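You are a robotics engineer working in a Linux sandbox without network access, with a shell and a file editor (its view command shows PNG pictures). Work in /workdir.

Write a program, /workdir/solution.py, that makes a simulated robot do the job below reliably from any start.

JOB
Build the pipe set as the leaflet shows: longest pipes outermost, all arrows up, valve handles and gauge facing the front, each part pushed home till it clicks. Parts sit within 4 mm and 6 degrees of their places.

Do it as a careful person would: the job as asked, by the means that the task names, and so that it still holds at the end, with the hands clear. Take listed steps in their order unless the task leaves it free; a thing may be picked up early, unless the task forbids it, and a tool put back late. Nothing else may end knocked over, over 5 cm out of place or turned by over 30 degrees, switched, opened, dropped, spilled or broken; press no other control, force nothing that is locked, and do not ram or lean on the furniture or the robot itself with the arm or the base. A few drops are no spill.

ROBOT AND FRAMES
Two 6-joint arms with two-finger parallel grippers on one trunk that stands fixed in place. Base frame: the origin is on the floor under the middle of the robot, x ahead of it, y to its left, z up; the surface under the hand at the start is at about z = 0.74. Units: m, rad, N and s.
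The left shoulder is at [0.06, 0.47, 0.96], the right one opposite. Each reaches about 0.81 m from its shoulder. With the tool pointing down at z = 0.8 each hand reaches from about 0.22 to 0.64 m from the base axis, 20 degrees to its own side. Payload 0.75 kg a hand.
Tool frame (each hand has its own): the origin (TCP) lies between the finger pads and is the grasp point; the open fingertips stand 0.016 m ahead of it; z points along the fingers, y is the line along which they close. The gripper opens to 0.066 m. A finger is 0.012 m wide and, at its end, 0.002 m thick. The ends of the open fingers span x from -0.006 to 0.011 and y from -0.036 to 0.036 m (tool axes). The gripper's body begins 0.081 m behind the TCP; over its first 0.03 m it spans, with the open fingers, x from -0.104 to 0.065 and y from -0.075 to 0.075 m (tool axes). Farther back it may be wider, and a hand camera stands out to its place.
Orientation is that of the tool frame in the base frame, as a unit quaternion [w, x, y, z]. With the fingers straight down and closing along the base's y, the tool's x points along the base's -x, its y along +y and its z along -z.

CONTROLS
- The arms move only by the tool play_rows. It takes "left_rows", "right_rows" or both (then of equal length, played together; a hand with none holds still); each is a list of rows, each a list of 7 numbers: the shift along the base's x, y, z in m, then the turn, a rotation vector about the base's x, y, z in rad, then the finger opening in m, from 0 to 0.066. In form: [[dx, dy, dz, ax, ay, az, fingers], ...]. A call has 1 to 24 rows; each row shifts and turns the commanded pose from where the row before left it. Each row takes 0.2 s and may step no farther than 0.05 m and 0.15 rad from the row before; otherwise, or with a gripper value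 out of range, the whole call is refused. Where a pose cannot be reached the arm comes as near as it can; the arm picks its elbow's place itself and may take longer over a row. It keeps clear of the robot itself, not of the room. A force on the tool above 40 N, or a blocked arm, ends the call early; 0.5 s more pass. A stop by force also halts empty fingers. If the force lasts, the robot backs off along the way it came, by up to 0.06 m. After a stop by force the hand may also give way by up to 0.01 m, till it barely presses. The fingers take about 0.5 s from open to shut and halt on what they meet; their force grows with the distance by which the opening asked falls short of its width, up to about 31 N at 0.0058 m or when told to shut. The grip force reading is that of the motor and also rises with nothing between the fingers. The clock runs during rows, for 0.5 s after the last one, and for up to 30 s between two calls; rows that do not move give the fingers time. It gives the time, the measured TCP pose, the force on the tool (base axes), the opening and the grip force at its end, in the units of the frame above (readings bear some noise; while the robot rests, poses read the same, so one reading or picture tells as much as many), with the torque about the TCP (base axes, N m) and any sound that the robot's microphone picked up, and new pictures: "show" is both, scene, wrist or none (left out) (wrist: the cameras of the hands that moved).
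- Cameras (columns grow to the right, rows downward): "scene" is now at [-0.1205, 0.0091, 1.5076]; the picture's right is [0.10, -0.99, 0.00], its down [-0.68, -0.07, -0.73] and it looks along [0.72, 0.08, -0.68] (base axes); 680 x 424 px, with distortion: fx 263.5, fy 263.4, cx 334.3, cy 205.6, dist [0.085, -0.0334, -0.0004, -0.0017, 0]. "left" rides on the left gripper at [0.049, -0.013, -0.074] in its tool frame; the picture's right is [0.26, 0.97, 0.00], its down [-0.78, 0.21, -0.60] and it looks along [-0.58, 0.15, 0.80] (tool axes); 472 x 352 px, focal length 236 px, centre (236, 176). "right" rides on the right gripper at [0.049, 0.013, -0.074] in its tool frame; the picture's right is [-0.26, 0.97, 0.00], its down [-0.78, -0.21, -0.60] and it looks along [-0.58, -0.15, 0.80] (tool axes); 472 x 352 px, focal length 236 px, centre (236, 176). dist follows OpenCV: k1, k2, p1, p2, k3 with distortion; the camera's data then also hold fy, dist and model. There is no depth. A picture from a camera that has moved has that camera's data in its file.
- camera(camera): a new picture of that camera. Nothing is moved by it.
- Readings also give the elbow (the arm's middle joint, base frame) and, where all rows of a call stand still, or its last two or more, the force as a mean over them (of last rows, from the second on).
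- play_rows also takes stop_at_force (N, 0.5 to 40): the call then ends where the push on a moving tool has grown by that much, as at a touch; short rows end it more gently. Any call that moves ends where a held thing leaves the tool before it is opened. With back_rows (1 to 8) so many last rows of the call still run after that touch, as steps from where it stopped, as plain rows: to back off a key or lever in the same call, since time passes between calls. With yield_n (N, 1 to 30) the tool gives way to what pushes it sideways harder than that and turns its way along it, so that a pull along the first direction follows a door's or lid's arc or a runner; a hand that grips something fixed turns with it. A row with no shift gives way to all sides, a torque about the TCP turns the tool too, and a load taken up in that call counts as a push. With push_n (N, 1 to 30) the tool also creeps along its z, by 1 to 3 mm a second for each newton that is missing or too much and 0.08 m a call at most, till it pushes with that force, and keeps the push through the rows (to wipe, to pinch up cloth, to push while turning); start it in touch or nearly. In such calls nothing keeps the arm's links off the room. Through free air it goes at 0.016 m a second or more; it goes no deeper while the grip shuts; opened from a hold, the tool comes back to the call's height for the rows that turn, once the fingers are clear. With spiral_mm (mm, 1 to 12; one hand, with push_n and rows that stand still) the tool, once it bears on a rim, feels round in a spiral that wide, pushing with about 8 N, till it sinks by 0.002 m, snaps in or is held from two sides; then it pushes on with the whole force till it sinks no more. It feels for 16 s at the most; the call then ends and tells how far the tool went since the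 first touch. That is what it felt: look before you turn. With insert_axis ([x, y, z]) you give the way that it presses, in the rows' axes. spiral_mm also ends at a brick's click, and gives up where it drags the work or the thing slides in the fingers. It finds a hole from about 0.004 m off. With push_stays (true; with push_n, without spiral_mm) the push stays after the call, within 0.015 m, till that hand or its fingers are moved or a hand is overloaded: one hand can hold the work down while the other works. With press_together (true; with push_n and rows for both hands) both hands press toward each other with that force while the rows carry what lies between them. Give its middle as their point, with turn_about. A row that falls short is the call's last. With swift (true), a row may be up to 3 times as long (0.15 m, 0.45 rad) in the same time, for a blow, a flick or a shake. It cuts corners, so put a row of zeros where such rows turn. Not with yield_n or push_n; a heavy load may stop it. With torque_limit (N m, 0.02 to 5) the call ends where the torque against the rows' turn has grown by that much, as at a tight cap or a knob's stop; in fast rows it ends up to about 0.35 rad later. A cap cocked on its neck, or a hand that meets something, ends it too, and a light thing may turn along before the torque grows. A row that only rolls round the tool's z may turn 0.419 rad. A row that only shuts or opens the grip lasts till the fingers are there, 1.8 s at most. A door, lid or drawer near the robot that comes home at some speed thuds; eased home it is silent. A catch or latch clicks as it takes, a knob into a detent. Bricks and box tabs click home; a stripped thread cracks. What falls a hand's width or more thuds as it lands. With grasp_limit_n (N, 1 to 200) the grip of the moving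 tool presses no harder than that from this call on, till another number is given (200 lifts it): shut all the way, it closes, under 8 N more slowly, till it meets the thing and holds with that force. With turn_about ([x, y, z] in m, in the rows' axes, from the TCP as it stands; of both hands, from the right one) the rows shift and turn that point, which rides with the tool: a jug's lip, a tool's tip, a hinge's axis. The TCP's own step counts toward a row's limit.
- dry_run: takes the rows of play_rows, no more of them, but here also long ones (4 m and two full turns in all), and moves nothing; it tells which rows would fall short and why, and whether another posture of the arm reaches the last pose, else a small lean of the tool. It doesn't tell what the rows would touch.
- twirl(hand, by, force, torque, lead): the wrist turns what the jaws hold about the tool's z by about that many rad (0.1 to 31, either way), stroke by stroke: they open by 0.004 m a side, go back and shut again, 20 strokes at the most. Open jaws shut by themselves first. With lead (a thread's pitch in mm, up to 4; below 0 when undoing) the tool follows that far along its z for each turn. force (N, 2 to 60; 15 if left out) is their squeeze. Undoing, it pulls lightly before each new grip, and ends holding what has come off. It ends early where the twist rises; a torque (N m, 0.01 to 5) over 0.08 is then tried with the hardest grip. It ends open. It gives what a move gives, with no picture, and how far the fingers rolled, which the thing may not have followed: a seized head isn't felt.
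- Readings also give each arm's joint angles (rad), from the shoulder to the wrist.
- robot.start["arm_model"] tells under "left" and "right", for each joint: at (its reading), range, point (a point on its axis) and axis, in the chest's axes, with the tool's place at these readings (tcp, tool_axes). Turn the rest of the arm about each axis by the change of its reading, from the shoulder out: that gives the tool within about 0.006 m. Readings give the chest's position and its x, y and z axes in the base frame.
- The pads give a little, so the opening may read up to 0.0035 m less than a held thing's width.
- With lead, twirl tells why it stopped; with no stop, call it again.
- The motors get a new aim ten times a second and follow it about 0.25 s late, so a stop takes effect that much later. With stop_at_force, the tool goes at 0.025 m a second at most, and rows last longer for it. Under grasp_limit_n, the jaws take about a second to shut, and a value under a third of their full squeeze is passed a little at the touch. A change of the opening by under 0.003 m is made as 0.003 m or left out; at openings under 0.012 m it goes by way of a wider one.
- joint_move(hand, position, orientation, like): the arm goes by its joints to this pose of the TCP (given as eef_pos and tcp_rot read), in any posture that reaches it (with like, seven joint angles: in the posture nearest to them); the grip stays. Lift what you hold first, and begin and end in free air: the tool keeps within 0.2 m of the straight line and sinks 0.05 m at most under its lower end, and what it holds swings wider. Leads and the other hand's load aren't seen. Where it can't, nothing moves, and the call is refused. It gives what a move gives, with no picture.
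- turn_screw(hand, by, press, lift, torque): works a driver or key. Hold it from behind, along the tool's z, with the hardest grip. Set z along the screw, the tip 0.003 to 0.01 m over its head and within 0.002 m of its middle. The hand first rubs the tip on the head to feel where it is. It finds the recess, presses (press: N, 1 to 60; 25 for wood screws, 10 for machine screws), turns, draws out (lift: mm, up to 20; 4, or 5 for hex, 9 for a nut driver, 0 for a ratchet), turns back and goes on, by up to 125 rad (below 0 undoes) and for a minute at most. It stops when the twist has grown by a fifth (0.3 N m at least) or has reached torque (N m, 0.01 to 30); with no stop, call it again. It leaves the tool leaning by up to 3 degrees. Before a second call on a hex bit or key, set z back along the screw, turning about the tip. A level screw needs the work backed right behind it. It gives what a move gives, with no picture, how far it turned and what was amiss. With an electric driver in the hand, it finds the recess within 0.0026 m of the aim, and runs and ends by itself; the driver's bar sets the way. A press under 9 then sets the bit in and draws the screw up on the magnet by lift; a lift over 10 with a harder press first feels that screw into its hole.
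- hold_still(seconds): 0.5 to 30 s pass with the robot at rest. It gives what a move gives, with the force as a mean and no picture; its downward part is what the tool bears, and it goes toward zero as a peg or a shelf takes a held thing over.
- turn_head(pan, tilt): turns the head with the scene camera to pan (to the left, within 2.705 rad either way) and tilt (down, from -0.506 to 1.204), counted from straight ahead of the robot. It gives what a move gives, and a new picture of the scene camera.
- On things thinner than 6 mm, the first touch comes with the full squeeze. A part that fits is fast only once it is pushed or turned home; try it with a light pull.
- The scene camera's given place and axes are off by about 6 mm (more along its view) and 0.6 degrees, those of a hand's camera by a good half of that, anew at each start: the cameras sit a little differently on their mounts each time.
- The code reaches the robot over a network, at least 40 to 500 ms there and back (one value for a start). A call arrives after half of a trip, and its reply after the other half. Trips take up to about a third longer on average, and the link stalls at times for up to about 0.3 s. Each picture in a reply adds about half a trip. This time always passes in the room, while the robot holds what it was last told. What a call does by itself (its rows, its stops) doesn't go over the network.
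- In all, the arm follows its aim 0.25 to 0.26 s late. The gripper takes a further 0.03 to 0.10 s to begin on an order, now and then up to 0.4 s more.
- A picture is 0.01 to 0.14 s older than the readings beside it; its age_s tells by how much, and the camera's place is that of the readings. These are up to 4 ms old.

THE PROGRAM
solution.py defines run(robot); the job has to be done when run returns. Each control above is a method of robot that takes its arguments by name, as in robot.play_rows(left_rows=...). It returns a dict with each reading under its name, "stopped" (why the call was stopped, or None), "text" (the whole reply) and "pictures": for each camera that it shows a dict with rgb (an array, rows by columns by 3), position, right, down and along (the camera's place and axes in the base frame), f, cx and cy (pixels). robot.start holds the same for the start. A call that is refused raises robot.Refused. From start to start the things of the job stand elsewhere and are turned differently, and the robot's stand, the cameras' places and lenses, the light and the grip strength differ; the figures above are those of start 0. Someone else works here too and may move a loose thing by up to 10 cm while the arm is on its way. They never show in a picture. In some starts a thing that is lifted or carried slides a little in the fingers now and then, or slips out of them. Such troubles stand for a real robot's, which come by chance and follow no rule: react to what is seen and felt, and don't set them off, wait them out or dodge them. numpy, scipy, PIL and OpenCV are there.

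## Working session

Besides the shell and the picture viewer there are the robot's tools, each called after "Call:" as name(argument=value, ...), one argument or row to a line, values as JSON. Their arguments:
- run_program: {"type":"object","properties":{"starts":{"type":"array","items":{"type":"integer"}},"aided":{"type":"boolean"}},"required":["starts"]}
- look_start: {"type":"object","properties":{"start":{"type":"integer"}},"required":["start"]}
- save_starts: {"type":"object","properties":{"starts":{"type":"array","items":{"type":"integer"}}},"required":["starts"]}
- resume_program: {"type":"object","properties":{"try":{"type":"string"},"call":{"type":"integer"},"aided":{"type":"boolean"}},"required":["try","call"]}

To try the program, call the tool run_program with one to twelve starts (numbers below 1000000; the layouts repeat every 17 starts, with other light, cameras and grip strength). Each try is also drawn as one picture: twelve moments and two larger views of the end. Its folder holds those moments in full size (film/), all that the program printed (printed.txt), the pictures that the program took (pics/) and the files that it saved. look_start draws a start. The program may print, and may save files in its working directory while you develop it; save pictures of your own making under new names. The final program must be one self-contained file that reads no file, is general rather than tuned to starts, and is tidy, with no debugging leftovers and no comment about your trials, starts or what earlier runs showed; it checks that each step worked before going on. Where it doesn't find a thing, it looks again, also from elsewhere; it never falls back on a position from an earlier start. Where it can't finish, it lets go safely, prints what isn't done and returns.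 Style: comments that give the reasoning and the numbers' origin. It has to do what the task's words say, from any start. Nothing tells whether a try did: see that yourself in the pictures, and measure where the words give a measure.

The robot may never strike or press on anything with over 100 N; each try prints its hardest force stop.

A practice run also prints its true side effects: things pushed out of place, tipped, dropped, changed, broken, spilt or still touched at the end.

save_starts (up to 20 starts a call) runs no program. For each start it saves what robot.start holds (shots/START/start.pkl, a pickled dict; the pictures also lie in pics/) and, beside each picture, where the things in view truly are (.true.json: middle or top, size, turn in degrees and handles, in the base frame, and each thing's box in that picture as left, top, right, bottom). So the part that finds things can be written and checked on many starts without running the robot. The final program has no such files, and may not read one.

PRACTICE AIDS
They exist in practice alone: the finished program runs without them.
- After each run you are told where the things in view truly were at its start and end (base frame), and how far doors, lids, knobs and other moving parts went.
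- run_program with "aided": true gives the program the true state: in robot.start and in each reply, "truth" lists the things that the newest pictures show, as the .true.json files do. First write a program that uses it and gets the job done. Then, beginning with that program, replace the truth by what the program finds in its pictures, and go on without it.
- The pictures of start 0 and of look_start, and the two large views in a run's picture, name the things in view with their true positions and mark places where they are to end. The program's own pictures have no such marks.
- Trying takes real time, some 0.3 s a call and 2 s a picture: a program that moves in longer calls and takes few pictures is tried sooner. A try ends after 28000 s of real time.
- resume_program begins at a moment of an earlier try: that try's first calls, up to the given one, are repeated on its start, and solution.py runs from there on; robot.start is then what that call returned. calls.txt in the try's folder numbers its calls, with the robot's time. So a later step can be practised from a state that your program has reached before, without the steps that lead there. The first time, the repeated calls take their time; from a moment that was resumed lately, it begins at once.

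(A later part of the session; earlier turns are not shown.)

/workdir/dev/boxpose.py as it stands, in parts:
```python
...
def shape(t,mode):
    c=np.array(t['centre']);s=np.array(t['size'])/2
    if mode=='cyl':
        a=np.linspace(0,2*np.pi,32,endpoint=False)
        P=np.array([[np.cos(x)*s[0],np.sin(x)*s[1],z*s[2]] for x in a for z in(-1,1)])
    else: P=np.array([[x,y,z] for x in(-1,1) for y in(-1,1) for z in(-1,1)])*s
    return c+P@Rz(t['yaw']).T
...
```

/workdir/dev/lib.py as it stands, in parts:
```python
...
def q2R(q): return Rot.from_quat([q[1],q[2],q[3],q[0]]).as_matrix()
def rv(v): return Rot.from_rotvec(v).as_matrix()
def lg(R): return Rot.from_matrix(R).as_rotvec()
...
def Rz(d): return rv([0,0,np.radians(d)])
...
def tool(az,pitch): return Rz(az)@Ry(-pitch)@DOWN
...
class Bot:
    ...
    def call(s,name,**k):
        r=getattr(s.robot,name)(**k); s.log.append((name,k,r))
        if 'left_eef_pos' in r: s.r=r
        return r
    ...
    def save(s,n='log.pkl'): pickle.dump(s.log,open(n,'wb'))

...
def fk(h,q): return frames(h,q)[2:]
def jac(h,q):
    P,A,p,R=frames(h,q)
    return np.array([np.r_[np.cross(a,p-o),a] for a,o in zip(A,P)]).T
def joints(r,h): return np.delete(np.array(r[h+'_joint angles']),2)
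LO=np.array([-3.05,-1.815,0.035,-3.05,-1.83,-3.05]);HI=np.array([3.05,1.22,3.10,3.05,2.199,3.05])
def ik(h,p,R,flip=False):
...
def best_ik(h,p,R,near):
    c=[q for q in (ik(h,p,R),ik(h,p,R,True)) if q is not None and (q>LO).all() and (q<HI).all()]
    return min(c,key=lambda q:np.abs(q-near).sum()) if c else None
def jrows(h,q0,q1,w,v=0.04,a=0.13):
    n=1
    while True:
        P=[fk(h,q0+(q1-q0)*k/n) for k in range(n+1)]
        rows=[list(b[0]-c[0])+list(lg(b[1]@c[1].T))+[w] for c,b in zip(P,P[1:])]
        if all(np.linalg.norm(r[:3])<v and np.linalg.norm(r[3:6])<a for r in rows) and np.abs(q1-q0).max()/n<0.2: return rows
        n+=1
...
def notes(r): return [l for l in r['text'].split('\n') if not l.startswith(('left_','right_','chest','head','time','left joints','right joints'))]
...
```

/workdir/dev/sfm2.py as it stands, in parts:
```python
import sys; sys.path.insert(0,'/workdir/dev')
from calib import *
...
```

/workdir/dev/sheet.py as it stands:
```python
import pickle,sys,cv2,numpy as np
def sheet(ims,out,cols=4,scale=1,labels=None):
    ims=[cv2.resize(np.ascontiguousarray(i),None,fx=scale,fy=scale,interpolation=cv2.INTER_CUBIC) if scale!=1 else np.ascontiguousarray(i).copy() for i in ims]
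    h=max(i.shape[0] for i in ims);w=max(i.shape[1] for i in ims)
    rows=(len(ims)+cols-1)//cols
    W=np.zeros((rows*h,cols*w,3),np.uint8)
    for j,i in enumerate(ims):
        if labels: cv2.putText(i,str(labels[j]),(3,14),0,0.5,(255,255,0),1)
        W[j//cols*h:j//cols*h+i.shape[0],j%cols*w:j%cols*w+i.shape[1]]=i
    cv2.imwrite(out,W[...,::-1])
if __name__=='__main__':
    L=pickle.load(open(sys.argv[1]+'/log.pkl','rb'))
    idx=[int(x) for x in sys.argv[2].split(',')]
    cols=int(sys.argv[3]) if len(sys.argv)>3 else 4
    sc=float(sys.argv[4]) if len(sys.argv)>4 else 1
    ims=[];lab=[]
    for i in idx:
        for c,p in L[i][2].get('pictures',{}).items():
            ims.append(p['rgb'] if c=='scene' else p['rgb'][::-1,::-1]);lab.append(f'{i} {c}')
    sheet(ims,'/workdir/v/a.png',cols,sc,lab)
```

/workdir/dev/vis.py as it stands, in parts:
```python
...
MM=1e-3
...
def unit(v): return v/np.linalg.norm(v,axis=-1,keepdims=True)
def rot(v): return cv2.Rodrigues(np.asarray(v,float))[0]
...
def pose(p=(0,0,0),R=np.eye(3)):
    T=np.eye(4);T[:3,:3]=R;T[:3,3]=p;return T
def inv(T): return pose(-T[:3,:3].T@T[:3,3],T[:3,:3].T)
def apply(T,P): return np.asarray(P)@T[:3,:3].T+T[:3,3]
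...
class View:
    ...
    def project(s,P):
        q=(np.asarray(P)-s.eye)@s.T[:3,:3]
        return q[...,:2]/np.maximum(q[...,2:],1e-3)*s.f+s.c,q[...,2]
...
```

```bash
cd /workdir; cat > dev/ortho.py <<'E'
import sys; sys.path.insert(0,'/workdir/dev')
import pickle
from vis import *
from sheet import sheet
V0,Xp=pickle.load(open('/workdir/dev/sfm0.pkl','rb'))
VS=[]
for v in V0:
    w=View(v['im'],pose(v['p'],v['R']));w.n=v['n'];w.h=v['h'];w.i=v['i'];VS.append(w)
for h in('left','right'):
    W=[v for v in VS if v.h==h]
    mx=np.percentile([cv2.GaussianBlur(v.rgb,(0,0),1).max(2) for v in W],85,axis=0)
    m=cv2.erode((mx>100).astype(np.uint8),np.ones((7,7)))
    for v in W: v.mask=m
def warp(v,T,xs,ys):
    g=np.stack(np.meshgrid(xs,ys),-1)*MM;P=apply(T,np.concatenate([g,0*g[...,:1]],-1))
    u,z=v.project(P);u=u.astype(np.float32)
    return cv2.remap(v.rgb,u[...,0],u[...,1],cv2.INTER_CUBIC),(cv2.remap(v.mask,u[...,0],u[...,1],0)>0)&(z>0),z
def fuse(views,T,xs,ys):
    A=[]
    for v in views:
        im,m,z=warp(v,T,xs,ys);A.append(np.where(m[...,None],im,np.nan).astype(np.float32))
    return np.nan_to_num(np.nanmedian(A,0)).astype(np.uint8)
def grid(im,xs,ys,step=10):
    im=im.copy();o=im.copy()
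    for x in range(int(np.ceil(xs.min()/step))*step,int(xs.max())+1,step):
        j=int(np.abs(xs-x).argmin());cv2.line(o,(j,0),(j,im.shape[0]),(0,255,255),1)
        cv2.putText(im,str(x),(j-10,10),0,.33,(255,255,0),1)
    for y in range(int(np.ceil(ys.min()/step))*step,int(ys.max())+1,step):
        j=int(np.abs(ys-y).argmin());cv2.line(o,(0,j),(im.shape[1],j),(0,255,255),1)
        cv2.putText(im,str(y),(0,j+3),0,.33,(255,255,0),1)
    return cv2.addWeighted(im,.75,o,.25,0)
def yawT(p,yaw): return pose(p,rot(Z*np.radians(yaw)))
if __name__=='__main__':
    np.set_printoptions(precision=2,suppress=True,linewidth=200)
    T=yawT([.509+.008,.032-.001,.74],-94)
    Q=apply(inv(T),Xp)*1000
    m=(abs(Q[:,0])<205)&(abs(Q[:,1]+30)<20)&(Q[:,2]<30)&(Q[:,2]>5)
    A=np.c_[Q[m,:2],np.ones(m.sum())];c=np.linalg.lstsq(A,Q[m,2],rcond=None)[0];print(m.sum(),c,np.median(Q[m,2]),np.std(Q[m,2]-A@c))
    G=[v for v in VS if v.n>60]
    xs=np.arange(-220,220,.25);ys=np.arange(60,-60,-.25);ims=[]
    for z in (np.median(Q[m,2]),np.median(Q[m,2])+57):
        ims.append(grid(fuse(G[::2],T@pose(Z*z*MM),xs,ys),xs,ys))
    sheet(ims,'/workdir/v/a.png',1)
E
python3 dev/ortho.py 2>&1 | grep -v -i warn
```

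```text
270 [-0.    0.04 21.8 ] 20.41334188155053 2.3953732729861232
```

View /workdir/v/a.png

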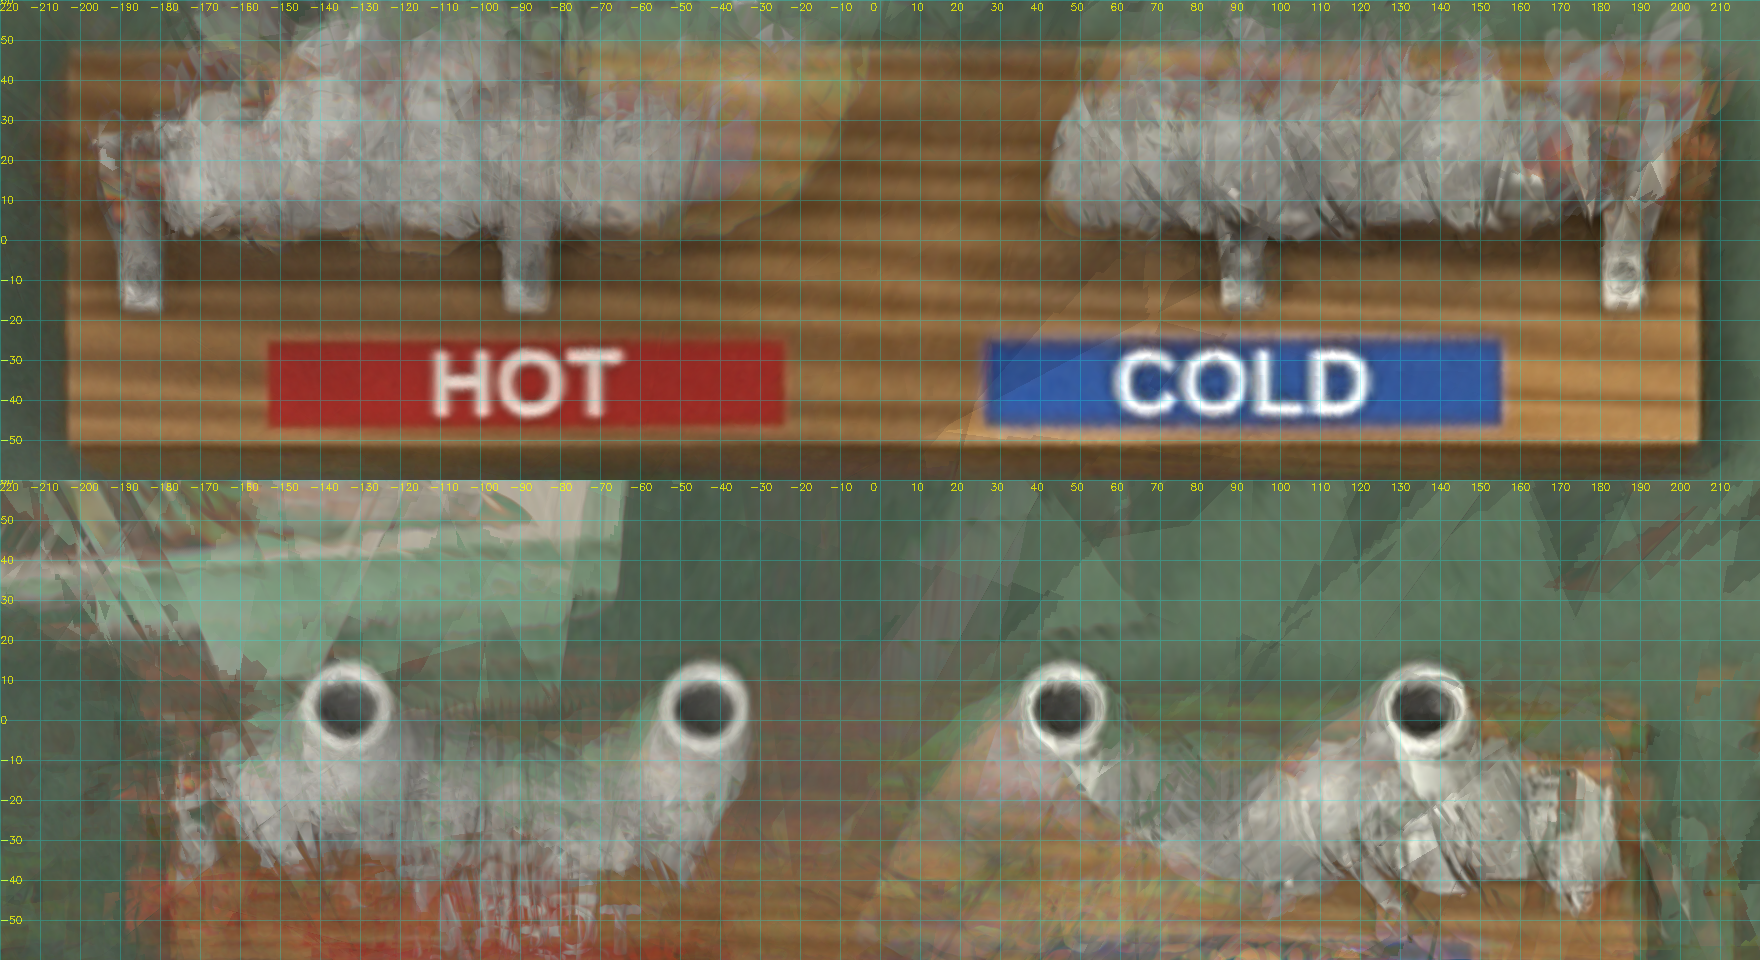

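```bash
cd /workdir; cat > dev/o2.py <<'E'
from ortho import *
B=yawT([.509+.008,.032-.001,.74],-94)@pose(np.array([1,-1.6,2.4])*MM)
def facing(v,p,a=Z):
    x=unit(np.cross(p-v.eye,a));return pose(p,np.column_stack([x,a,np.cross(x,a)]))
def side(v,p,xr,yr,a=Z,res=.16):
    xs=np.arange(*xr,res);ys=np.arange(yr[1],yr[0],-res)
    return grid(warp(v,facing(v,p,a),xs,ys)[0],xs,ys,5)
if __name__=='__main__':
  g=lambda i:[v for v in VS if v.i==i][0]
  ims=[side(g(18),apply(B,np.array([-135,5,0])*MM),(-55,50),(10,85)),side(g(22),apply(B,np.array([-45,5,0])*MM),(-55,50),(10,85))]
  xs=np.arange(-205,-100,.16);ys=np.arange(85,10,-.16);F=B@pose(Y*.005,np.column_stack([X,Z,-Y]))
  ims.append(grid(warp(g(18),F,xs,ys)[0],xs,ys,5));xs=xs+80
  ims.append(grid(warp(g(22),F,xs,ys)[0],xs,ys,5))
  sheet(ims,'/workdir/v/a.png',2)
E
cd dev; python3 o2.py
```

```text
(no output)
```

View /workdir/v/a.png

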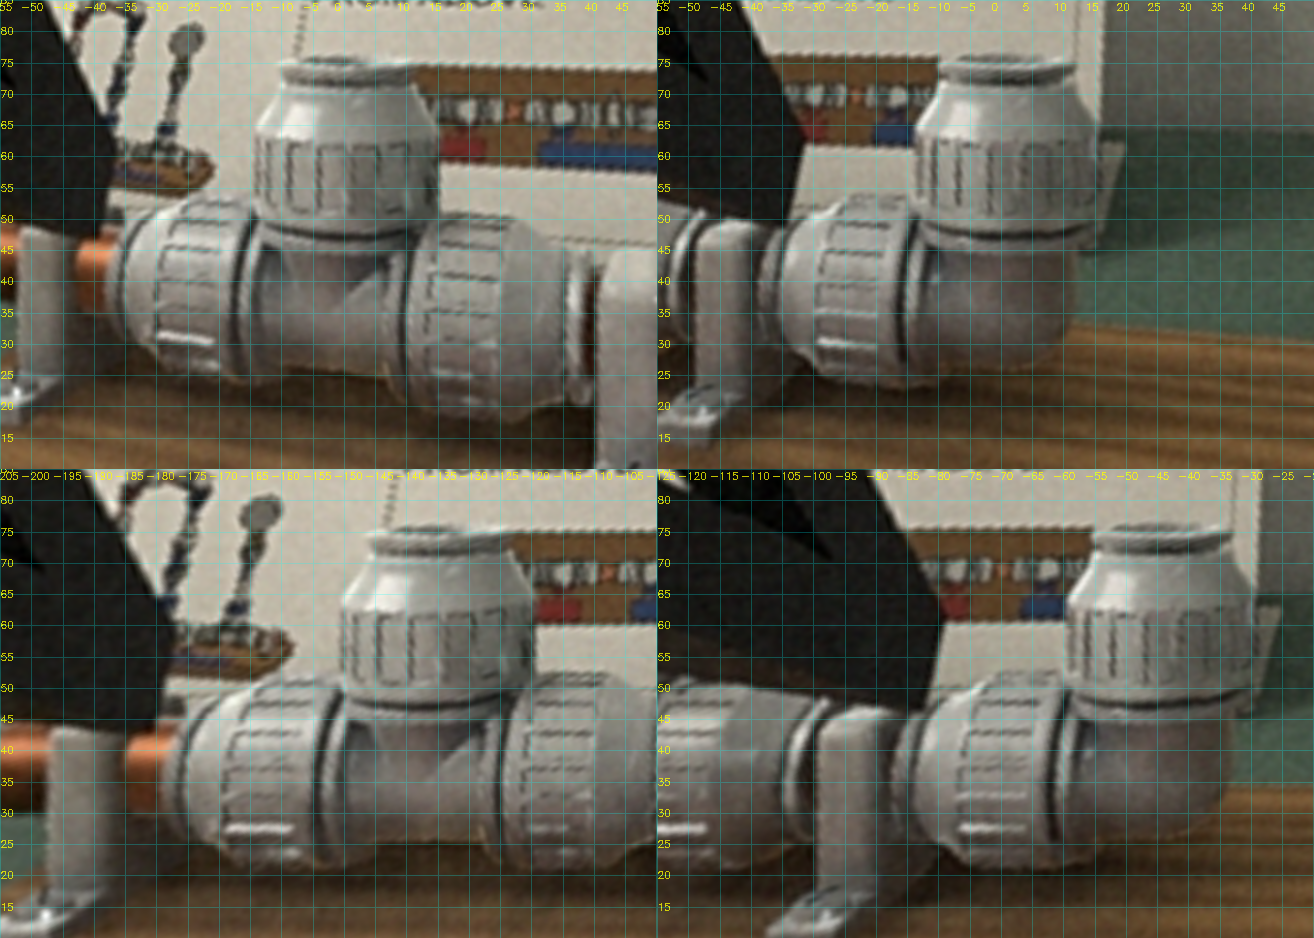

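```bash
cd /workdir; cat > dev/ctl.py <<'E'
from lib import *
np.set_printoptions(precision=1,suppress=True,linewidth=200)
PLAY=np.array([6,12,9,3.5,3.5,7])*1e-3
def fine_q(r,h):
    q=joints(r,h);p,R=fk(h,q);W=np.r_[[1e4]*3,[1e3]*3]
    e=np.r_[r[h+'_eef_pos']-p,lg(q2R(r[h+'_tcp_rot'])@R.T)]
    return q+np.linalg.lstsq(np.r_[jac(h,q)*W[:,None],np.eye(6)/5e-4],np.r_[e*W,np.zeros(6)],rcond=None)[0]
class Arm:
    def __init__(s,b,h,dq):
        s.b=b;s.h=h;s.dq=dq;s.qc=s.q.copy();s.s=np.zeros(6);s.w=b.r[h+'_gripper_width']
    @property
    def q(s): return fine_q(s.b.r,s.h)
    def pose(s): return fk(s.h,s.q+s.dq)
    @property
    def F(s): return np.array(s.b.r.get(s.h+'_mean force',s.b.r[s.h+'_ft_force']))
    def solve(s,p,R):
        q=best_ik(s.h,p,R,s.q+s.dq)
        assert q is not None,(p,R)
        return q-s.dq
    def send(s,Q,still=1,w=None,v=.04,**k):
        if w is not None: s.w=w
        rows=[];a=s.qc
        for c in Q: rows+=jrows(s.h,a,c,s.w,v);a=c
        rows+=[[0]*6+[s.w]]*still;q0=s.q
        while len(rows)>24: s.b.call('play_rows',**{s.h+'_rows':rows[:20]}); rows=rows[20:]
        r=s.b.call('play_rows',**{s.h+'_rows':rows},**k)
        d=s.q-q0
        s.s=np.clip(s.s+(a-s.qc-d)/PLAY,-1,1);s.s=np.where(abs(d)>.004,np.sign(d),s.s);s.qc=a
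        n=notes(r)
        if n or r['stopped']: print('   NOTE',len(s.b.log)-1,n,r['stopped'])
        return r
    def follow(s,path,**k):
        Q=[];q=s.q;st=s.s.copy();qc=s.qc.copy()
        for t in path:
            d=t-q;new=np.where(abs(d)>.0007,np.sign(d),st);qc=qc+d+PLAY*(new-st);Q.append(qc);q=t;st=new
        return s.send(Q,**k)
    def goto(s,p,R,fix=0,**k):
        t=s.solve(p,R);r=s.follow([t],**(k if not fix else {}))
        for i in range(fix):
            print('      err',(s.pose()[0]-p)*1000,np.degrees(lg(s.pose()[1]@R.T)),(s.q-t)*1000)
            r=s.follow([t],**(k if i==fix-1 else {}))
        print('   at',len(s.b.log)-1,np.array(p)*1000,'err',(s.pose()[0]-p)*1000,np.degrees(lg(s.pose()[1]@R.T)),(s.q-t)*1000,'F',s.F)
        return r
    def line(s,p,R,step=.01,**k):
        p0,R0=s.pose();n=int(np.linalg.norm(p-p0)/step)+1;a=lg(R@R0.T)
        r=s.follow([s.solve(p0+(p-p0)*i/n,rv(a*i/n)@R0) for i in range(1,n+1)],**k)
        print('   ln',len(s.b.log)-1,np.array(p)*1000,'err',(s.pose()[0]-p)*1000,np.degrees(lg(s.pose()[1]@R.T)),'F',s.F)
        return r
    def grip(s,w,n=3,**k):
        r=s.send([],still=n,w=w,**k);print('   grip',r[s.h+'_gripper_width'],r[s.h+'_gripper_force']);return r
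def truth(r,name):
    return [t for t in r['truth'] if t['name']==name]
def tt(r,*names):
    for n in names:
        for t in truth(r,n): print('      T',n,np.array(t['centre'])*1000,t['yaw'],t['tilt'])
def sock(t,x,z=.075): return np.array([*t['centre'][:2],.74])+Rz(t['yaw'])@[x,.005,z]
E
cat > solution.py <<'E'
import sys; sys.path.insert(0,'/workdir/dev')
from ctl import *
OFF=np.array([6.5,-1.9,0])*1e-3
def run(robot):
    b=Bot(robot);x=np.load('/workdir/dev/cal_0.npy').reshape(2,-1)
    L=Arm(b,'left',x[0,:6]);Rr=Arm(b,'right',x[1,:6]);Z=np.array([0,0,1.])
    try:
        B=truth(b.r,'riser board')[0];nm='red taped copper pipe';t=truth(b.r,nm)[0]
        p=np.array(t['centre'])+OFF+Z*.028;R=tool(-5,35)
        L.w=.04
        L.goto(p+Z*.08,R,fix=1)
        L.line(p-R[:,2]*.04,R,show='wrist');L.goto(p-R[:,2]*.04,R)
        L.line(p,R);L.goto(p,R,show='wrist');L.grip(0,show='both');tt(b.r,nm)
        L.line(p+Z*.10,R,show='both');tt(b.r,nm)
        R=tool(-30,35);s=sock(B,-.045)+OFF;top=s+Z*(.047+.028+.008)
        L.goto(top+Z*.03,R);L.line(top,R);L.goto(top,R,fix=2,show='both');tt(b.r,nm);print('socket',(s-OFF)*1000)
        e=(s-OFF-truth(b.r,nm)[0]['centre'])*[1,1,0];top=top+e
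        L.goto(top,R,fix=1,show='both');tt(b.r,nm)
        for k in range(1,16):
            L.follow([L.solve(top-Z*.004*k,R)],still=2) if k<4 else L.send([L.qc+L.solve(top-Z*.004*k,R)-L.solve(top-Z*.004*(k-1),R)],still=2)
            pp,RR=L.pose();print(k,(pp-top)*1000,np.degrees(lg(RR@R.T)),L.F,(L.qc-L.q)*1000,b.r['left_torque'])
            if L.F[2]>32: break
        b.call('camera',camera='scene');tt(b.log[-1][2],nm,'riser board')
        b.call('camera',camera='left')
    finally: b.save()
E
```

```text
(no output)
```

Call:
run_program(
  starts=[0],
  aided=true,
)

```text
start 0: the program crashed; ended at 42 s after 14 calls; force stops 0; side effects: set hot pipe is still touched; picture: runs/007_start0/film.png
truly, at the start (base frame, m): riser board middle [0.509, 0.032, 0.777], turned -94.0 degrees; red taped copper pipe middle [0.473, 0.438, 0.792], turned -109.0 degrees; blue taped copper pipe middle [0.441, 0.343, 0.786], turned -109.0 degrees; long copper pipe middle [0.55, 0.465, 0.804], turned -109.0 degrees; long plastic pipe middle [0.534, 0.417, 0.804], turned -109.0 degrees; red collet cover middle [0.368, 0.263, 0.747], turned 143.0 degrees; red collet cover middle [0.368, -0.039, 0.747], turned -54.0 degrees; blue collet cover middle [0.348, 0.456, 0.747], turned 124.0 degrees; blue collet cover middle [0.316, -0.276, 0.747], turned 38.0 degrees; red service valve middle [0.51, -0.298, 0.79], turned -82.0 degrees; blue service valve middle [0.53, -0.432, 0.79], turned -82.0 degrees; check valve middle [0.523, -0.385, 0.767], turned 76.0 degrees; push-on gauge middle [0.619, -0.429, 0.803], turned -82.0 degrees; red taped plastic pipe middle [0.518, 0.37, 0.786], turned -109.0 degrees; blue taped plastic pipe middle [0.489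, 0.485, 0.792], turned -109.0 degrees; grey blanking plug middle [0.379, 0.029, 0.749], turned 173.0 degrees
truly, at the end (base frame, m): riser board middle [0.509, 0.032, 0.777], turned -94.0 degrees; red taped copper pipe middle [0.359, 0.142, 1.277], turned -147.0 degrees; blue taped copper pipe middle [0.446, 0.344, 0.786], turned -110.0 degrees; long copper pipe middle [0.558, 0.464, 0.804], turned -109.0 degrees; long plastic pipe middle [0.541, 0.417, 0.804], turned -110.0 degrees; red collet cover middle [0.368, 0.263, 0.747], turned 143.0 degrees; red collet cover middle [0.368, -0.039, 0.747], turned -54.0 degrees; blue collet cover middle [0.348, 0.456, 0.747], turned 124.0 degrees; blue collet cover middle [0.316, -0.276, 0.747], turned 38.0 degrees; red service valve middle [0.51, -0.298, 0.79], turned -82.0 degrees; blue service valve middle [0.53, -0.432, 0.79], turned -82.0 degrees; check valve middle [0.523, -0.385, 0.767], turned 76.0 degrees; push-on gauge middle [0.619, -0.429, 0.803], turned -82.0 degrees; red taped plastic pipe middle [0.524, 0.369, 0.786], turned -110.0 degrees; blue taped plastic pipe middle [0.497, 0.486, 0.792], turned -104.0 degrees; grey blanking plug middle [0.379, 0.029, 0.749], turned 173.0 degrees
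 3 [456.6 438.1 852.8] err [-2.1 -1.4  0.1] [-0.6  0.6 -0.3] F [ 0.7 -0.7  3.3]
   at 4 [456.6 438.1 852.8] err [ 1.9 -3.7  1.5] [-0.5 -0.5 -0.4] [   4.4    0.4   -3.1  158.6   -5.  -155.9] F [-6.4  2.3  2.2]
   ln 5 [479.5 436.1 820. ] err [-1.9 -1.4 -1. ] [-0.6  1.  -0.2] F [-4.5 -0.8  3.5]
   at 6 [479.5 436.1 820. ] err [-8.7  1.3 -6.8] [0.6 1.9 0. ] [    2.1     2.8    12.4 -1179.8   -22.2  1177.8] F [ 0.6  0.8 -0.1]
   grip 0.0132 31.5
      T red taped copper pipe [473. 438. 792.] -109.0 0
   ln 9 [479.5 436.1 920. ] err [23.  50.1 25.1] [10.6 -9.2 10.8] F [ 0.8  0.3 -3.5]
      T red taped copper pipe [508. 493. 924.] -97.0 12
   NOTE 10 ['left hand out of reach, approached as far as the arm can: row 14 (row 14: joint 4 at its end (1 is at the shoulder); short by 0.018 m and 0.052 rad)'] None
   at 10 [523.6  74.6 928. ] err [ 39.1 -64.2  82.6] [-25.2 -23.7  -6.9] [ -6.1   2.5  29.7  43.1 649.  -42.8] F [-6.2  9.6  0.7]
   ln 11 [523.6  74.6 898. ] err [ 20.1 -96.3 190.6] [-49.6 -40.1 -16.1] F [-9.2  8.8  1.2]
      err [-96.3   1.8 358.8] [-98.  -88.4 -26.2] [  -0.7   -2.8   -7.3   28.1 2339.4    7.3]
   NOTE 13 ['left hand out of reach, approached as far as the arm can: row 4 (row 4: joint 5 at its end (1 is at the shoulder); short by 0.018 m and 0.087 rad)'] None
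      err [-153.4   65.3  357.7] [-115.8 -105.4  -30.6] [   0.8    1.7  -11.4   39.9 2775.2    6.7]
   NOTE 14 ['left hand out of reach, approached as far as the arm can: row 1 (row 1: joint 5 at its end (1 is at the shoulder); short by 0.023 m and 0.122 rad)'] None
   at 14 [523.6  74.6 898. ] err [-152.9   64.2  356.7] [-116.1 -105.4  -30.8] [   1.2    8.8  -21.4   38.5 2775.5    8.7] F [-7.8  8.4 -0.6]
      T red taped copper pipe [ 359.  142. 1277.] -147.0 148
socket [517.1  76.5 815. ]
Traceback (most recent call last):
  File "solution.py", line 18, in run
    L.goto(top,R,fix=1,show='both');tt(b.r,nm)
    ~~~~~~^^^^^^^^^^^^^^^^^^^^^^^^^
  File "/workdir/dev/ctl.py", line 38, in goto
    t=s.solve(p,R);r=s.follow([t],**(k if not fix else {}))
  File "/workdir/dev/ctl.py", line 18, in solve
    assert q is not None,(p,R)
           ^^^^^^^^^^^^^
AssertionError: (array([0.7, 0. , 0.9]), array([[-0.7,  0.5,  0.5],
       [ 0.4,  0.9, -0.3],
       [-0.6,  0. , -0.8]]))
```

```bash
cd /workdir; python3 - <<'E'
s=open('dev/ctl.py').read()
s=s.replace("""        q=best_ik(s.h,p,R,s.q+s.dq)
        assert q is not None,(p,R)""","""        q=ik(s.h,p,R)
        assert q is not None and q[4]>.25 and (q>LO).all() and (q<HI).all(),(p,R,q)""")
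open('dev/ctl.py','w').write(s)
s=open('solution.py').read()
s=s.replace("R=tool(-5,35)","R=tool(-45,35)")
open('solution.py','w').write(s)
E
python3 - <<'E'
import sys; sys.path.insert(0,'/workdir/dev')
from lib import *
for z in(.82,.86,.92): print(ik('left',[.48,.436,z],tool(-45,35)),ik('left',[.523,.075,z+.05],tool(-30,35)))
E
```

```text
[-0.13774601  0.3498474   2.13545057  1.1124775   0.53526499 -1.87516443] [ 0.7482476   0.63788317  1.38737258 -0.25480715  0.53160125  0.40590036]
[-0.13774601  0.24479003  2.11517629  0.94378982  0.60028165 -1.67538159] [ 0.7482476   0.58196186  1.34303174 -0.21889404  0.62908444  0.36300917]
[-0.13774601  0.11321595  2.05082502  0.75540523  0.73045746 -1.43685164] [ 0.7482476   0.52268183  1.23726725 -0.18069469  0.79088962  0.31280806]
```

Call:
run_program(
  starts=[0],
  aided=true,
)

```text
start 0: the program ran to its end; ended at 58 s after 32 calls; force stops 0; side effects: set hot pipe is still touched; picture: runs/008_start0/film.png
truly, at the start (base frame, m): riser board middle [0.509, 0.032, 0.777], turned -94.0 degrees; red taped copper pipe middle [0.473, 0.438, 0.792], turned -109.0 degrees; blue taped copper pipe middle [0.441, 0.343, 0.786], turned -109.0 degrees; long copper pipe middle [0.55, 0.465, 0.804], turned -109.0 degrees; long plastic pipe middle [0.534, 0.417, 0.804], turned -109.0 degrees; red collet cover middle [0.368, 0.263, 0.747], turned 143.0 degrees; red collet cover middle [0.368, -0.039, 0.747], turned -54.0 degrees; blue collet cover middle [0.348, 0.456, 0.747], turned 124.0 degrees; blue collet cover middle [0.316, -0.276, 0.747], turned 38.0 degrees; red service valve middle [0.51, -0.298, 0.79], turned -82.0 degrees; blue service valve middle [0.53, -0.432, 0.79],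 turned -82.0 degrees; check valve middle [0.523, -0.385, 0.767], turned 76.0 degrees; push-on gauge middle [0.619, -0.429, 0.803], turned -82.0 degrees; red taped plastic pipe middle [0.518, 0.37, 0.786], turned -109.0 degrees; blue taped plastic pipe middle [0.489, 0.485, 0.792], turned -109.0 degrees; grey blanking plug middle [0.379, 0.029, 0.749], turned 173.0 degrees
truly, at the end (base frame, m): riser board middle [0.509, 0.032, 0.777], turned -94.0 degrees; red taped copper pipe middle [0.536, 0.073, 0.862], turned -89.0 degrees; blue taped copper pipe middle [0.44, 0.342, 0.786], turned -108.0 degrees; long copper pipe middle [0.548, 0.464, 0.804], turned -108.0 degrees; long plastic pipe middle [0.532, 0.417, 0.804], turned -108.0 degrees; red collet cover middle [0.368, 0.263, 0.747], turned 143.0 degrees; red collet cover middle [0.368, -0.039, 0.747], turned -54.0 degrees; blue collet cover middle [0.348, 0.456, 0.747], turned 124.0 degrees; blue collet cover middle [0.316, -0.276, 0.747], turned 38.0 degrees; red service valve middle [0.51, -0.298, 0.79], turned -82.0 degrees; blue service valve middle [0.53, -0.432, 0.79], turned -82.0 degrees; check valve middle [0.523, -0.385, 0.767], turned 76.0 degrees; push-on gauge middle [0.619, -0.429, 0.803], turned -82.0 degrees; red taped plastic pipe middle [0.517, 0.369, 0.786], turned -108.0 degrees; blue taped plastic pipe middle [0.487, 0.484, 0.792], turned -108.0 degrees; grey blanking plug middle [0.379, 0.029, 0.749], turned 173.0 degrees
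.1 -0.2]
   ln 10 [523.6  74.6 898. ] err [2.2 4.8 0.4] [ 0.2 -0.1  0.4] F [ 0.3 -0.5  3.8]
      err [-3.2 -2.7 -0.5] [ 0.2  0.2 -0.4] [ 6.9 -0.   0.3  1.4  3.4 -1.7]
      err [4.9 3.5 0.9] [-0.4 -0.3  0.6] [-10.    0.8  -1.7  -0.3  -6.6   1.8]
   at 13 [523.6  74.6 898. ] err [-4.3 -2.2 -1.4] [ 0.8  0.4 -0.7] [ 8.1  1.1 -2.3  1.3 14.5 -8.7] F [ 2.5 -2.4 -3.2]
      T red taped copper pipe [512.  74. 873.] -91.0 1
socket [517.1  76.5 815. ]
      err [3.8 0.9 2. ] [-0.9 -0.1  0.6] [-7.6  0.4 -3.9 10.1 -9.   0.3]
   at 15 [528.8  77.2 898. ] err [-3.  -1.1 -2.4] [ 0.9 -0.3 -0.9] [  7.1   0.    7.5 -13.7  -1.6  -3.7] F [2.3 0.  2.4]
      T red taped copper pipe [518.  77. 871.] -91.0 0
1 [ 3.1  0.5 -1.9] [-0.9 -0.1  0.9] [-8.3  7.7  0.8] [  1.6   7.1 -24.2 -25.    9.8  32.3] [0.21, 0.04, -0.08]
2 [-1.9 -1.6 -8.6] [ 0.3  0.2 -0.6] [ 0.4 -0.3  2.8] [ 10.1   5.6  -3.6 -36.8   4.1  29.7] [-0.17, -0.02, 0.01]
3 [  1.2   2.8 -11.6] [-0.3  0.1  0.4] [-1.4  1.1  3.5] [  3.9   9.6  -9.4 -42.    7.4  43.2] [-0.06, -0.04, -0.04]
4 [  1.9   2.6 -11.6] [-0.4 -0.1  0.6] [-1.8  1.9  6.7] [  3.6  14.5  -5.5 -39.7   2.2  40.3] [0.19, 0.21, 0.03]
5 [  3.1   2.  -11.4] [-0.6 -0.5  0.5] [-2.2  1.6  8.9] [  4.1  19.5  -3.4 -37.9   3.9  41.8] [0.21, 0.24, 0.0]
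6 [  4.5   1.4 -11.4] [-1.  -0.9  0.5] [-1.   1.1 10.6] [  4.8  23.8  -0.1 -36.7   4.9  40.1] [0.18, 0.15, -0.03]
7 [  6.2   0.6 -11.5] [-1.3 -1.3  0.5] [-1.2  1.2 12.3] [  5.5  27.3   3.5 -35.3   7.5  39.4] [0.18, 0.2, -0.01]
8 [  7.5  -0.6 -11.8] [-1.7 -1.9  0.5] [-0.8  1.3 13.4] [  5.6  31.4   4.4 -32.4  14.1  36.9] [0.04, 0.19, 0.06]
9 [  8.9  -1.5 -11.8] [-1.9 -2.4  0.2] [-1.4  1.2 15.3] [  5.7  35.4   7.8 -30.5  15.7  41.4] [0.09, 0.21, 0.04]
10 [ 10.3  -2.3 -12.1] [-2.2 -2.8  0.3] [ 0.2  0.8 16.6] [  6.1  39.2  10.2 -27.8  18.3  39. ] [0.08, 0.19, 0.04]
11 [ 11.6  -2.7 -12.3] [-2.5 -3.1  0.3] [-0.3  1.  18.3] [  7.   44.1  11.9 -26.6  19.7  37.3] [0.05, 0.2, -0.02]
12 [ 13.   -3.6 -12.5] [-2.8 -3.6  0.3] [-0.6  1.7 19.4] [  7.3  48.   14.7 -23.9  22.   37.2] [0.06, 0.19, -0.02]
13 [ 14.7  -4.  -13. ] [-3.1 -4.   0.3] [-0.3  1.4 20.7] [  8.3  51.4  16.9 -19.7  25.   33.2] [0.07, 0.2, -0.01]
14 [ 15.6  -4.6 -13.5] [-3.4 -4.2  0.4] [ 0.5  1.3 21.8] [  8.6  56.   18.5 -19.1  25.1  31.5] [0.04, 0.16, 0.03]
15 [ 17.6  -4.7 -14.1] [-4.1 -4.2  0.4] [-1.1  1.4 22.5] [ 14.2  60.   20.7 -43.1  30.3  50.6] [-0.04, 0.16, 0.12]
      T red taped copper pipe [536.  73. 862.] -89.0 16
      T riser board [509.  32. 777.] -94.0 0
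```

```bash
cd /workdir; head -22 runs/008_start0/printed.txt; python3 - <<'E'
import sys; sys.path.insert(0,'/workdir/dev')
from ctl import *
L=pickle.load(open('runs/008_start0/log.pkl','rb'))
h='left';p=np.array(L[0][2]['left_eef_pos']);R=q2R(L[0][2]['left_tcp_rot']);q0=fine_q(L[0][2],h);c0=q0
for i,(n,k,r) in enumerate(L[1:21],1):
    for w in k.get('left_rows',[]): p=p+w[:3];R=rv(w[3:6])@R
    q=fine_q(r,h);c=ik(h,p,R)
    print(i,len(k['left_rows']),r['time_s'],'dcmd',(c-c0)*1000,'dq',(q-q0)*1000,'e',(c-q)*1000);q0=q;c0=c
E
```

```text
      err [-3.9  0.6  0.1] [-1.2  1.3 -0.4] [-13.6   3.1  -4.8   0.1  39.5   1.6]
   at 2 [479.5 436.1 900. ] err [-0.4 -2.2  0.3] [-0.3  0.1 -0.4] [ 2.2  1.  -1.4  5.   7.  -5.6] F [ 8.8  1.2 -3.5]
   ln 3 [463.3 452.3 852.8] err [-1.3  1.2 -2.1] [0.6 0.7 0.1] F [ 0.7 -0.6  2.8]
   at 4 [463.3 452.3 852.8] err [-0.5 -1.1  1.4] [-0.2 -0.1 -0.4] [ 0.3 -3.4  0.4  0.5  6.4 -3.8] F [ 7.   0.7 -4. ]
   ln 5 [479.5 436.1 820. ] err [ 0.2  1.7 -0.6] [0.8 0.2 0.2] F [-6.2 -0.2  3.9]
   at 6 [479.5 436.1 820. ] err [-1.8 -0.4 -1.4] [-0.2  0.3  0.1] [-0.4  1.3  4.2  1.9  1.4  0.7] F [ 1.2 -0.9  2.5]
   grip 0.0136 31.2
      T red taped copper pipe [471. 436. 792.] -106.0 0
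   ln 8 [479.5 436.1 920. ] err [ 4.7 -0.1  3.5] [-0.8 -0.9  0. ] F [-0.2  0.4 -5.1]
      T red taped copper pipe [479. 436. 897.] -106.0 1
   at 9 [523.6  74.6 928. ] err [ -7.3 -10.6  -6.9] [-1.5 -0.1 -2.2] [ 10.6   2.7  25.6  39.4 -52.7 -37.9] F [-7.7  8.1 -0.2]
   ln 10 [523.6  74.6 898. ] err [2.2 4.8 0.4] [ 0.2 -0.1  0.4] F [ 0.3 -0.5  3.8]
      err [-3.2 -2.7 -0.5] [ 0.2  0.2 -0.4] [ 6.9 -0.   0.3  1.4  3.4 -1.7]
      err [4.9 3.5 0.9] [-0.4 -0.3  0.6] [-10.    0.8  -1.7  -0.3  -6.6   1.8]
   at 13 [523.6  74.6 898. ] err [-4.3 -2.2 -1.4] [ 0.8  0.4 -0.7] [ 8.1  1.1 -2.3  1.3 14.5 -8.7] F [ 2.5 -2.4 -3.2]
      T red taped copper pipe [512.  74. 873.] -91.0 1
socket [517.1  76.5 815. ]
      err [3.8 0.9 2. ] [-0.9 -0.1  0.6] [-7.6  0.4 -3.9 10.1 -9.   0.3]
   at 15 [528.8  77.2 898. ] err [-3.  -1.1 -2.4] [ 0.9 -0.3 -0.9] [  7.1   0.    7.5 -13.7  -1.6  -3.7] F [2.3 0.  2.4]
      T red taped copper pipe [518.  77. 871.] -91.0 0
1 [ 3.1  0.5 -1.9] [-0.9 -0.1  0.9] [-8.3  7.7  0.8] [  1.6   7.1 -24.2 -25.    9.8  32.3] [0.21, 0.04, -0.08]
2 [-1.9 -1.6 -8.6] [ 0.3  0.2 -0.6] [ 0.4 -0.3  2.8] [ 10.1   5.6  -3.6 -36.8   4.1  29.7] [-0.17, -0.02, 0.01]
1 14 3.6 dcmd [-1009.7   -84.7   645.7   740.4  -786.8 -2437.9] dq [-1016.4   -69.1   630.6   733.5  -743.2 -2425.6] e [  6.6 -15.6  15.2   6.9 -43.6 -12.3]
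2 2 5.0 dcmd [ 25.6  -3.1   4.8   0.2 -39.5  -1.8] dq [ 15.8  -2.    3.5   4.9 -32.5  -7.1] e [ 16.5 -16.6  16.5   2.2 -50.6  -7. ]
3 7 7.4 dcmd [ -70.   101.    97.1  173.   -83.1 -264.2] dq [ -55.4   78.4   95.7  144.7  -88.2 -235.3] e [  1.8   6.   17.9  30.5 -45.4 -35.9]
4 2 9.0 dcmd [ -2.5 -25.5   1.5  27.7  11.7 -28. ] dq [ -2.2  -4.9   1.9  28.2  10.9 -31.9] e [  1.5 -14.6  17.6  29.9 -44.7 -32. ]
5 6 11.2 dcmd [ 67.6 146.4 -55.1 126.2 -85.  -95.6] dq [ 58.  121.  -38.7 105.  -89.5 -75. ] e [ 11.1  10.8   1.2  51.1 -40.2 -52.6]
6 2 12.6 dcmd [-14.5   1.4  19.2  20.1  18.4 -19.5] dq [ -2.9   2.6   5.4  22.2  12.8 -19. ] e [ -0.5   9.6  14.9  49.  -34.6 -53.1]
7 3 14.7 dcmd [0. 0. 0. 0. 0. 0.] dq [ -4.6   1.5   0.    9.1   4.7 -11.8] e [  4.    8.1  14.9  39.9 -39.3 -41.4]
8 12 18.7 dcmd [   4.9 -261.3 -106.8 -377.3  188.1  466. ] dq [   0.  -235.5  -99.3 -342.4  191.8  428.9] e [  8.9 -17.8   7.4   5.  -43.   -4.3]
9 14 22.9 dcmd [ 899.3  470.5 -728.8 -993.2  -65.  1810.6] dq [ 901.7  449.9 -704.5 -947.9 -108.4 1766.6] e [  6.6   2.9 -16.9 -40.2   0.4  39.7]
10 4 24.7 dcmd [-22.6  33.8  34.3 -62.4 -23.9  66.5] dq [-17.9  29.   23.6 -68.  -25.6  68.1] e [  1.9   7.7  -6.2 -34.7   2.1  38.2]
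11 2 26.1 dcmd [ 19.3   4.7 -25.2  13.    8.6 -16. ] dq [14.2  4.7 -6.9  7.2  5.1 -3.7] e [  7.    7.7 -24.5 -29.    5.6  25.9]
12 2 27.4 dcmd [-18.9   0.1  -0.4  -8.5 -10.4  14.1] dq [-16.9   0.8  -2.1  -1.7 -10.1   3.6] e [  5.    6.9 -22.8 -35.8   5.3  36.4]
13 2 28.8 dcmd [ 22.  -24.   18.    0.4  13.6 -14.1] dq [ 18.1   0.3  -0.5   1.6  21.1 -10.5] e [  8.9 -17.4  -4.3 -37.   -2.2  32.8]
14 2 30.7 dcmd [-30.8  29.7 -27.9  17.6 -18.5 -10.5] dq [-26.5   6.1 -13.9  20.7 -20.4 -10.3] e [  4.5   6.2 -18.4 -40.1  -0.3  32.5]
15 2 32.1 dcmd [ 19.6  -0.4  21.9 -17.1  16.   -0.3] dq [ 14.7  -0.4  11.4 -23.8   7.4  -4. ] e [  9.4   6.2  -7.9 -33.4   8.4  36.2]
16 3 34.1 dcmd [-19.1   5.4 -20.7  17.4 -15.3  21.7] dq [-11.5   5.6  -7.1  11.6 -13.8  22.8] e [  1.8   5.9 -21.5 -27.7   6.9  35.1]
17 3 35.7 dcmd [ 16.4   5.2  26.9 -11.4  -4.3 -25.3] dq [  8.    6.7   6.4   0.3   1.4 -22.6] e [ 10.3   4.5  -1.  -39.4   1.2  32.4]
18 3 37.2 dcmd [-15.5   4.2   6.9  -8.3 -15.4  29.6] dq [ -9.4   0.2  12.6  -3.  -18.7  16. ] e [  4.1   8.5  -6.8 -44.8   4.5  46. ]
19 3 38.8 dcmd [-0.   5.7  4.2 -3.5 -9.6  4.2] dq [ 0.3  0.8  0.3 -5.8 -4.5  7. ] e [  3.8  13.4  -2.9 -42.5  -0.7  43.2]
20 3 40.5 dcmd [-0.   5.9  4.  -3.6 -9.5  4.3] dq [ -0.6   0.8   1.9  -5.4 -11.2   2.7] e [  4.4  18.4  -0.8 -40.8   1.   44.8]
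```

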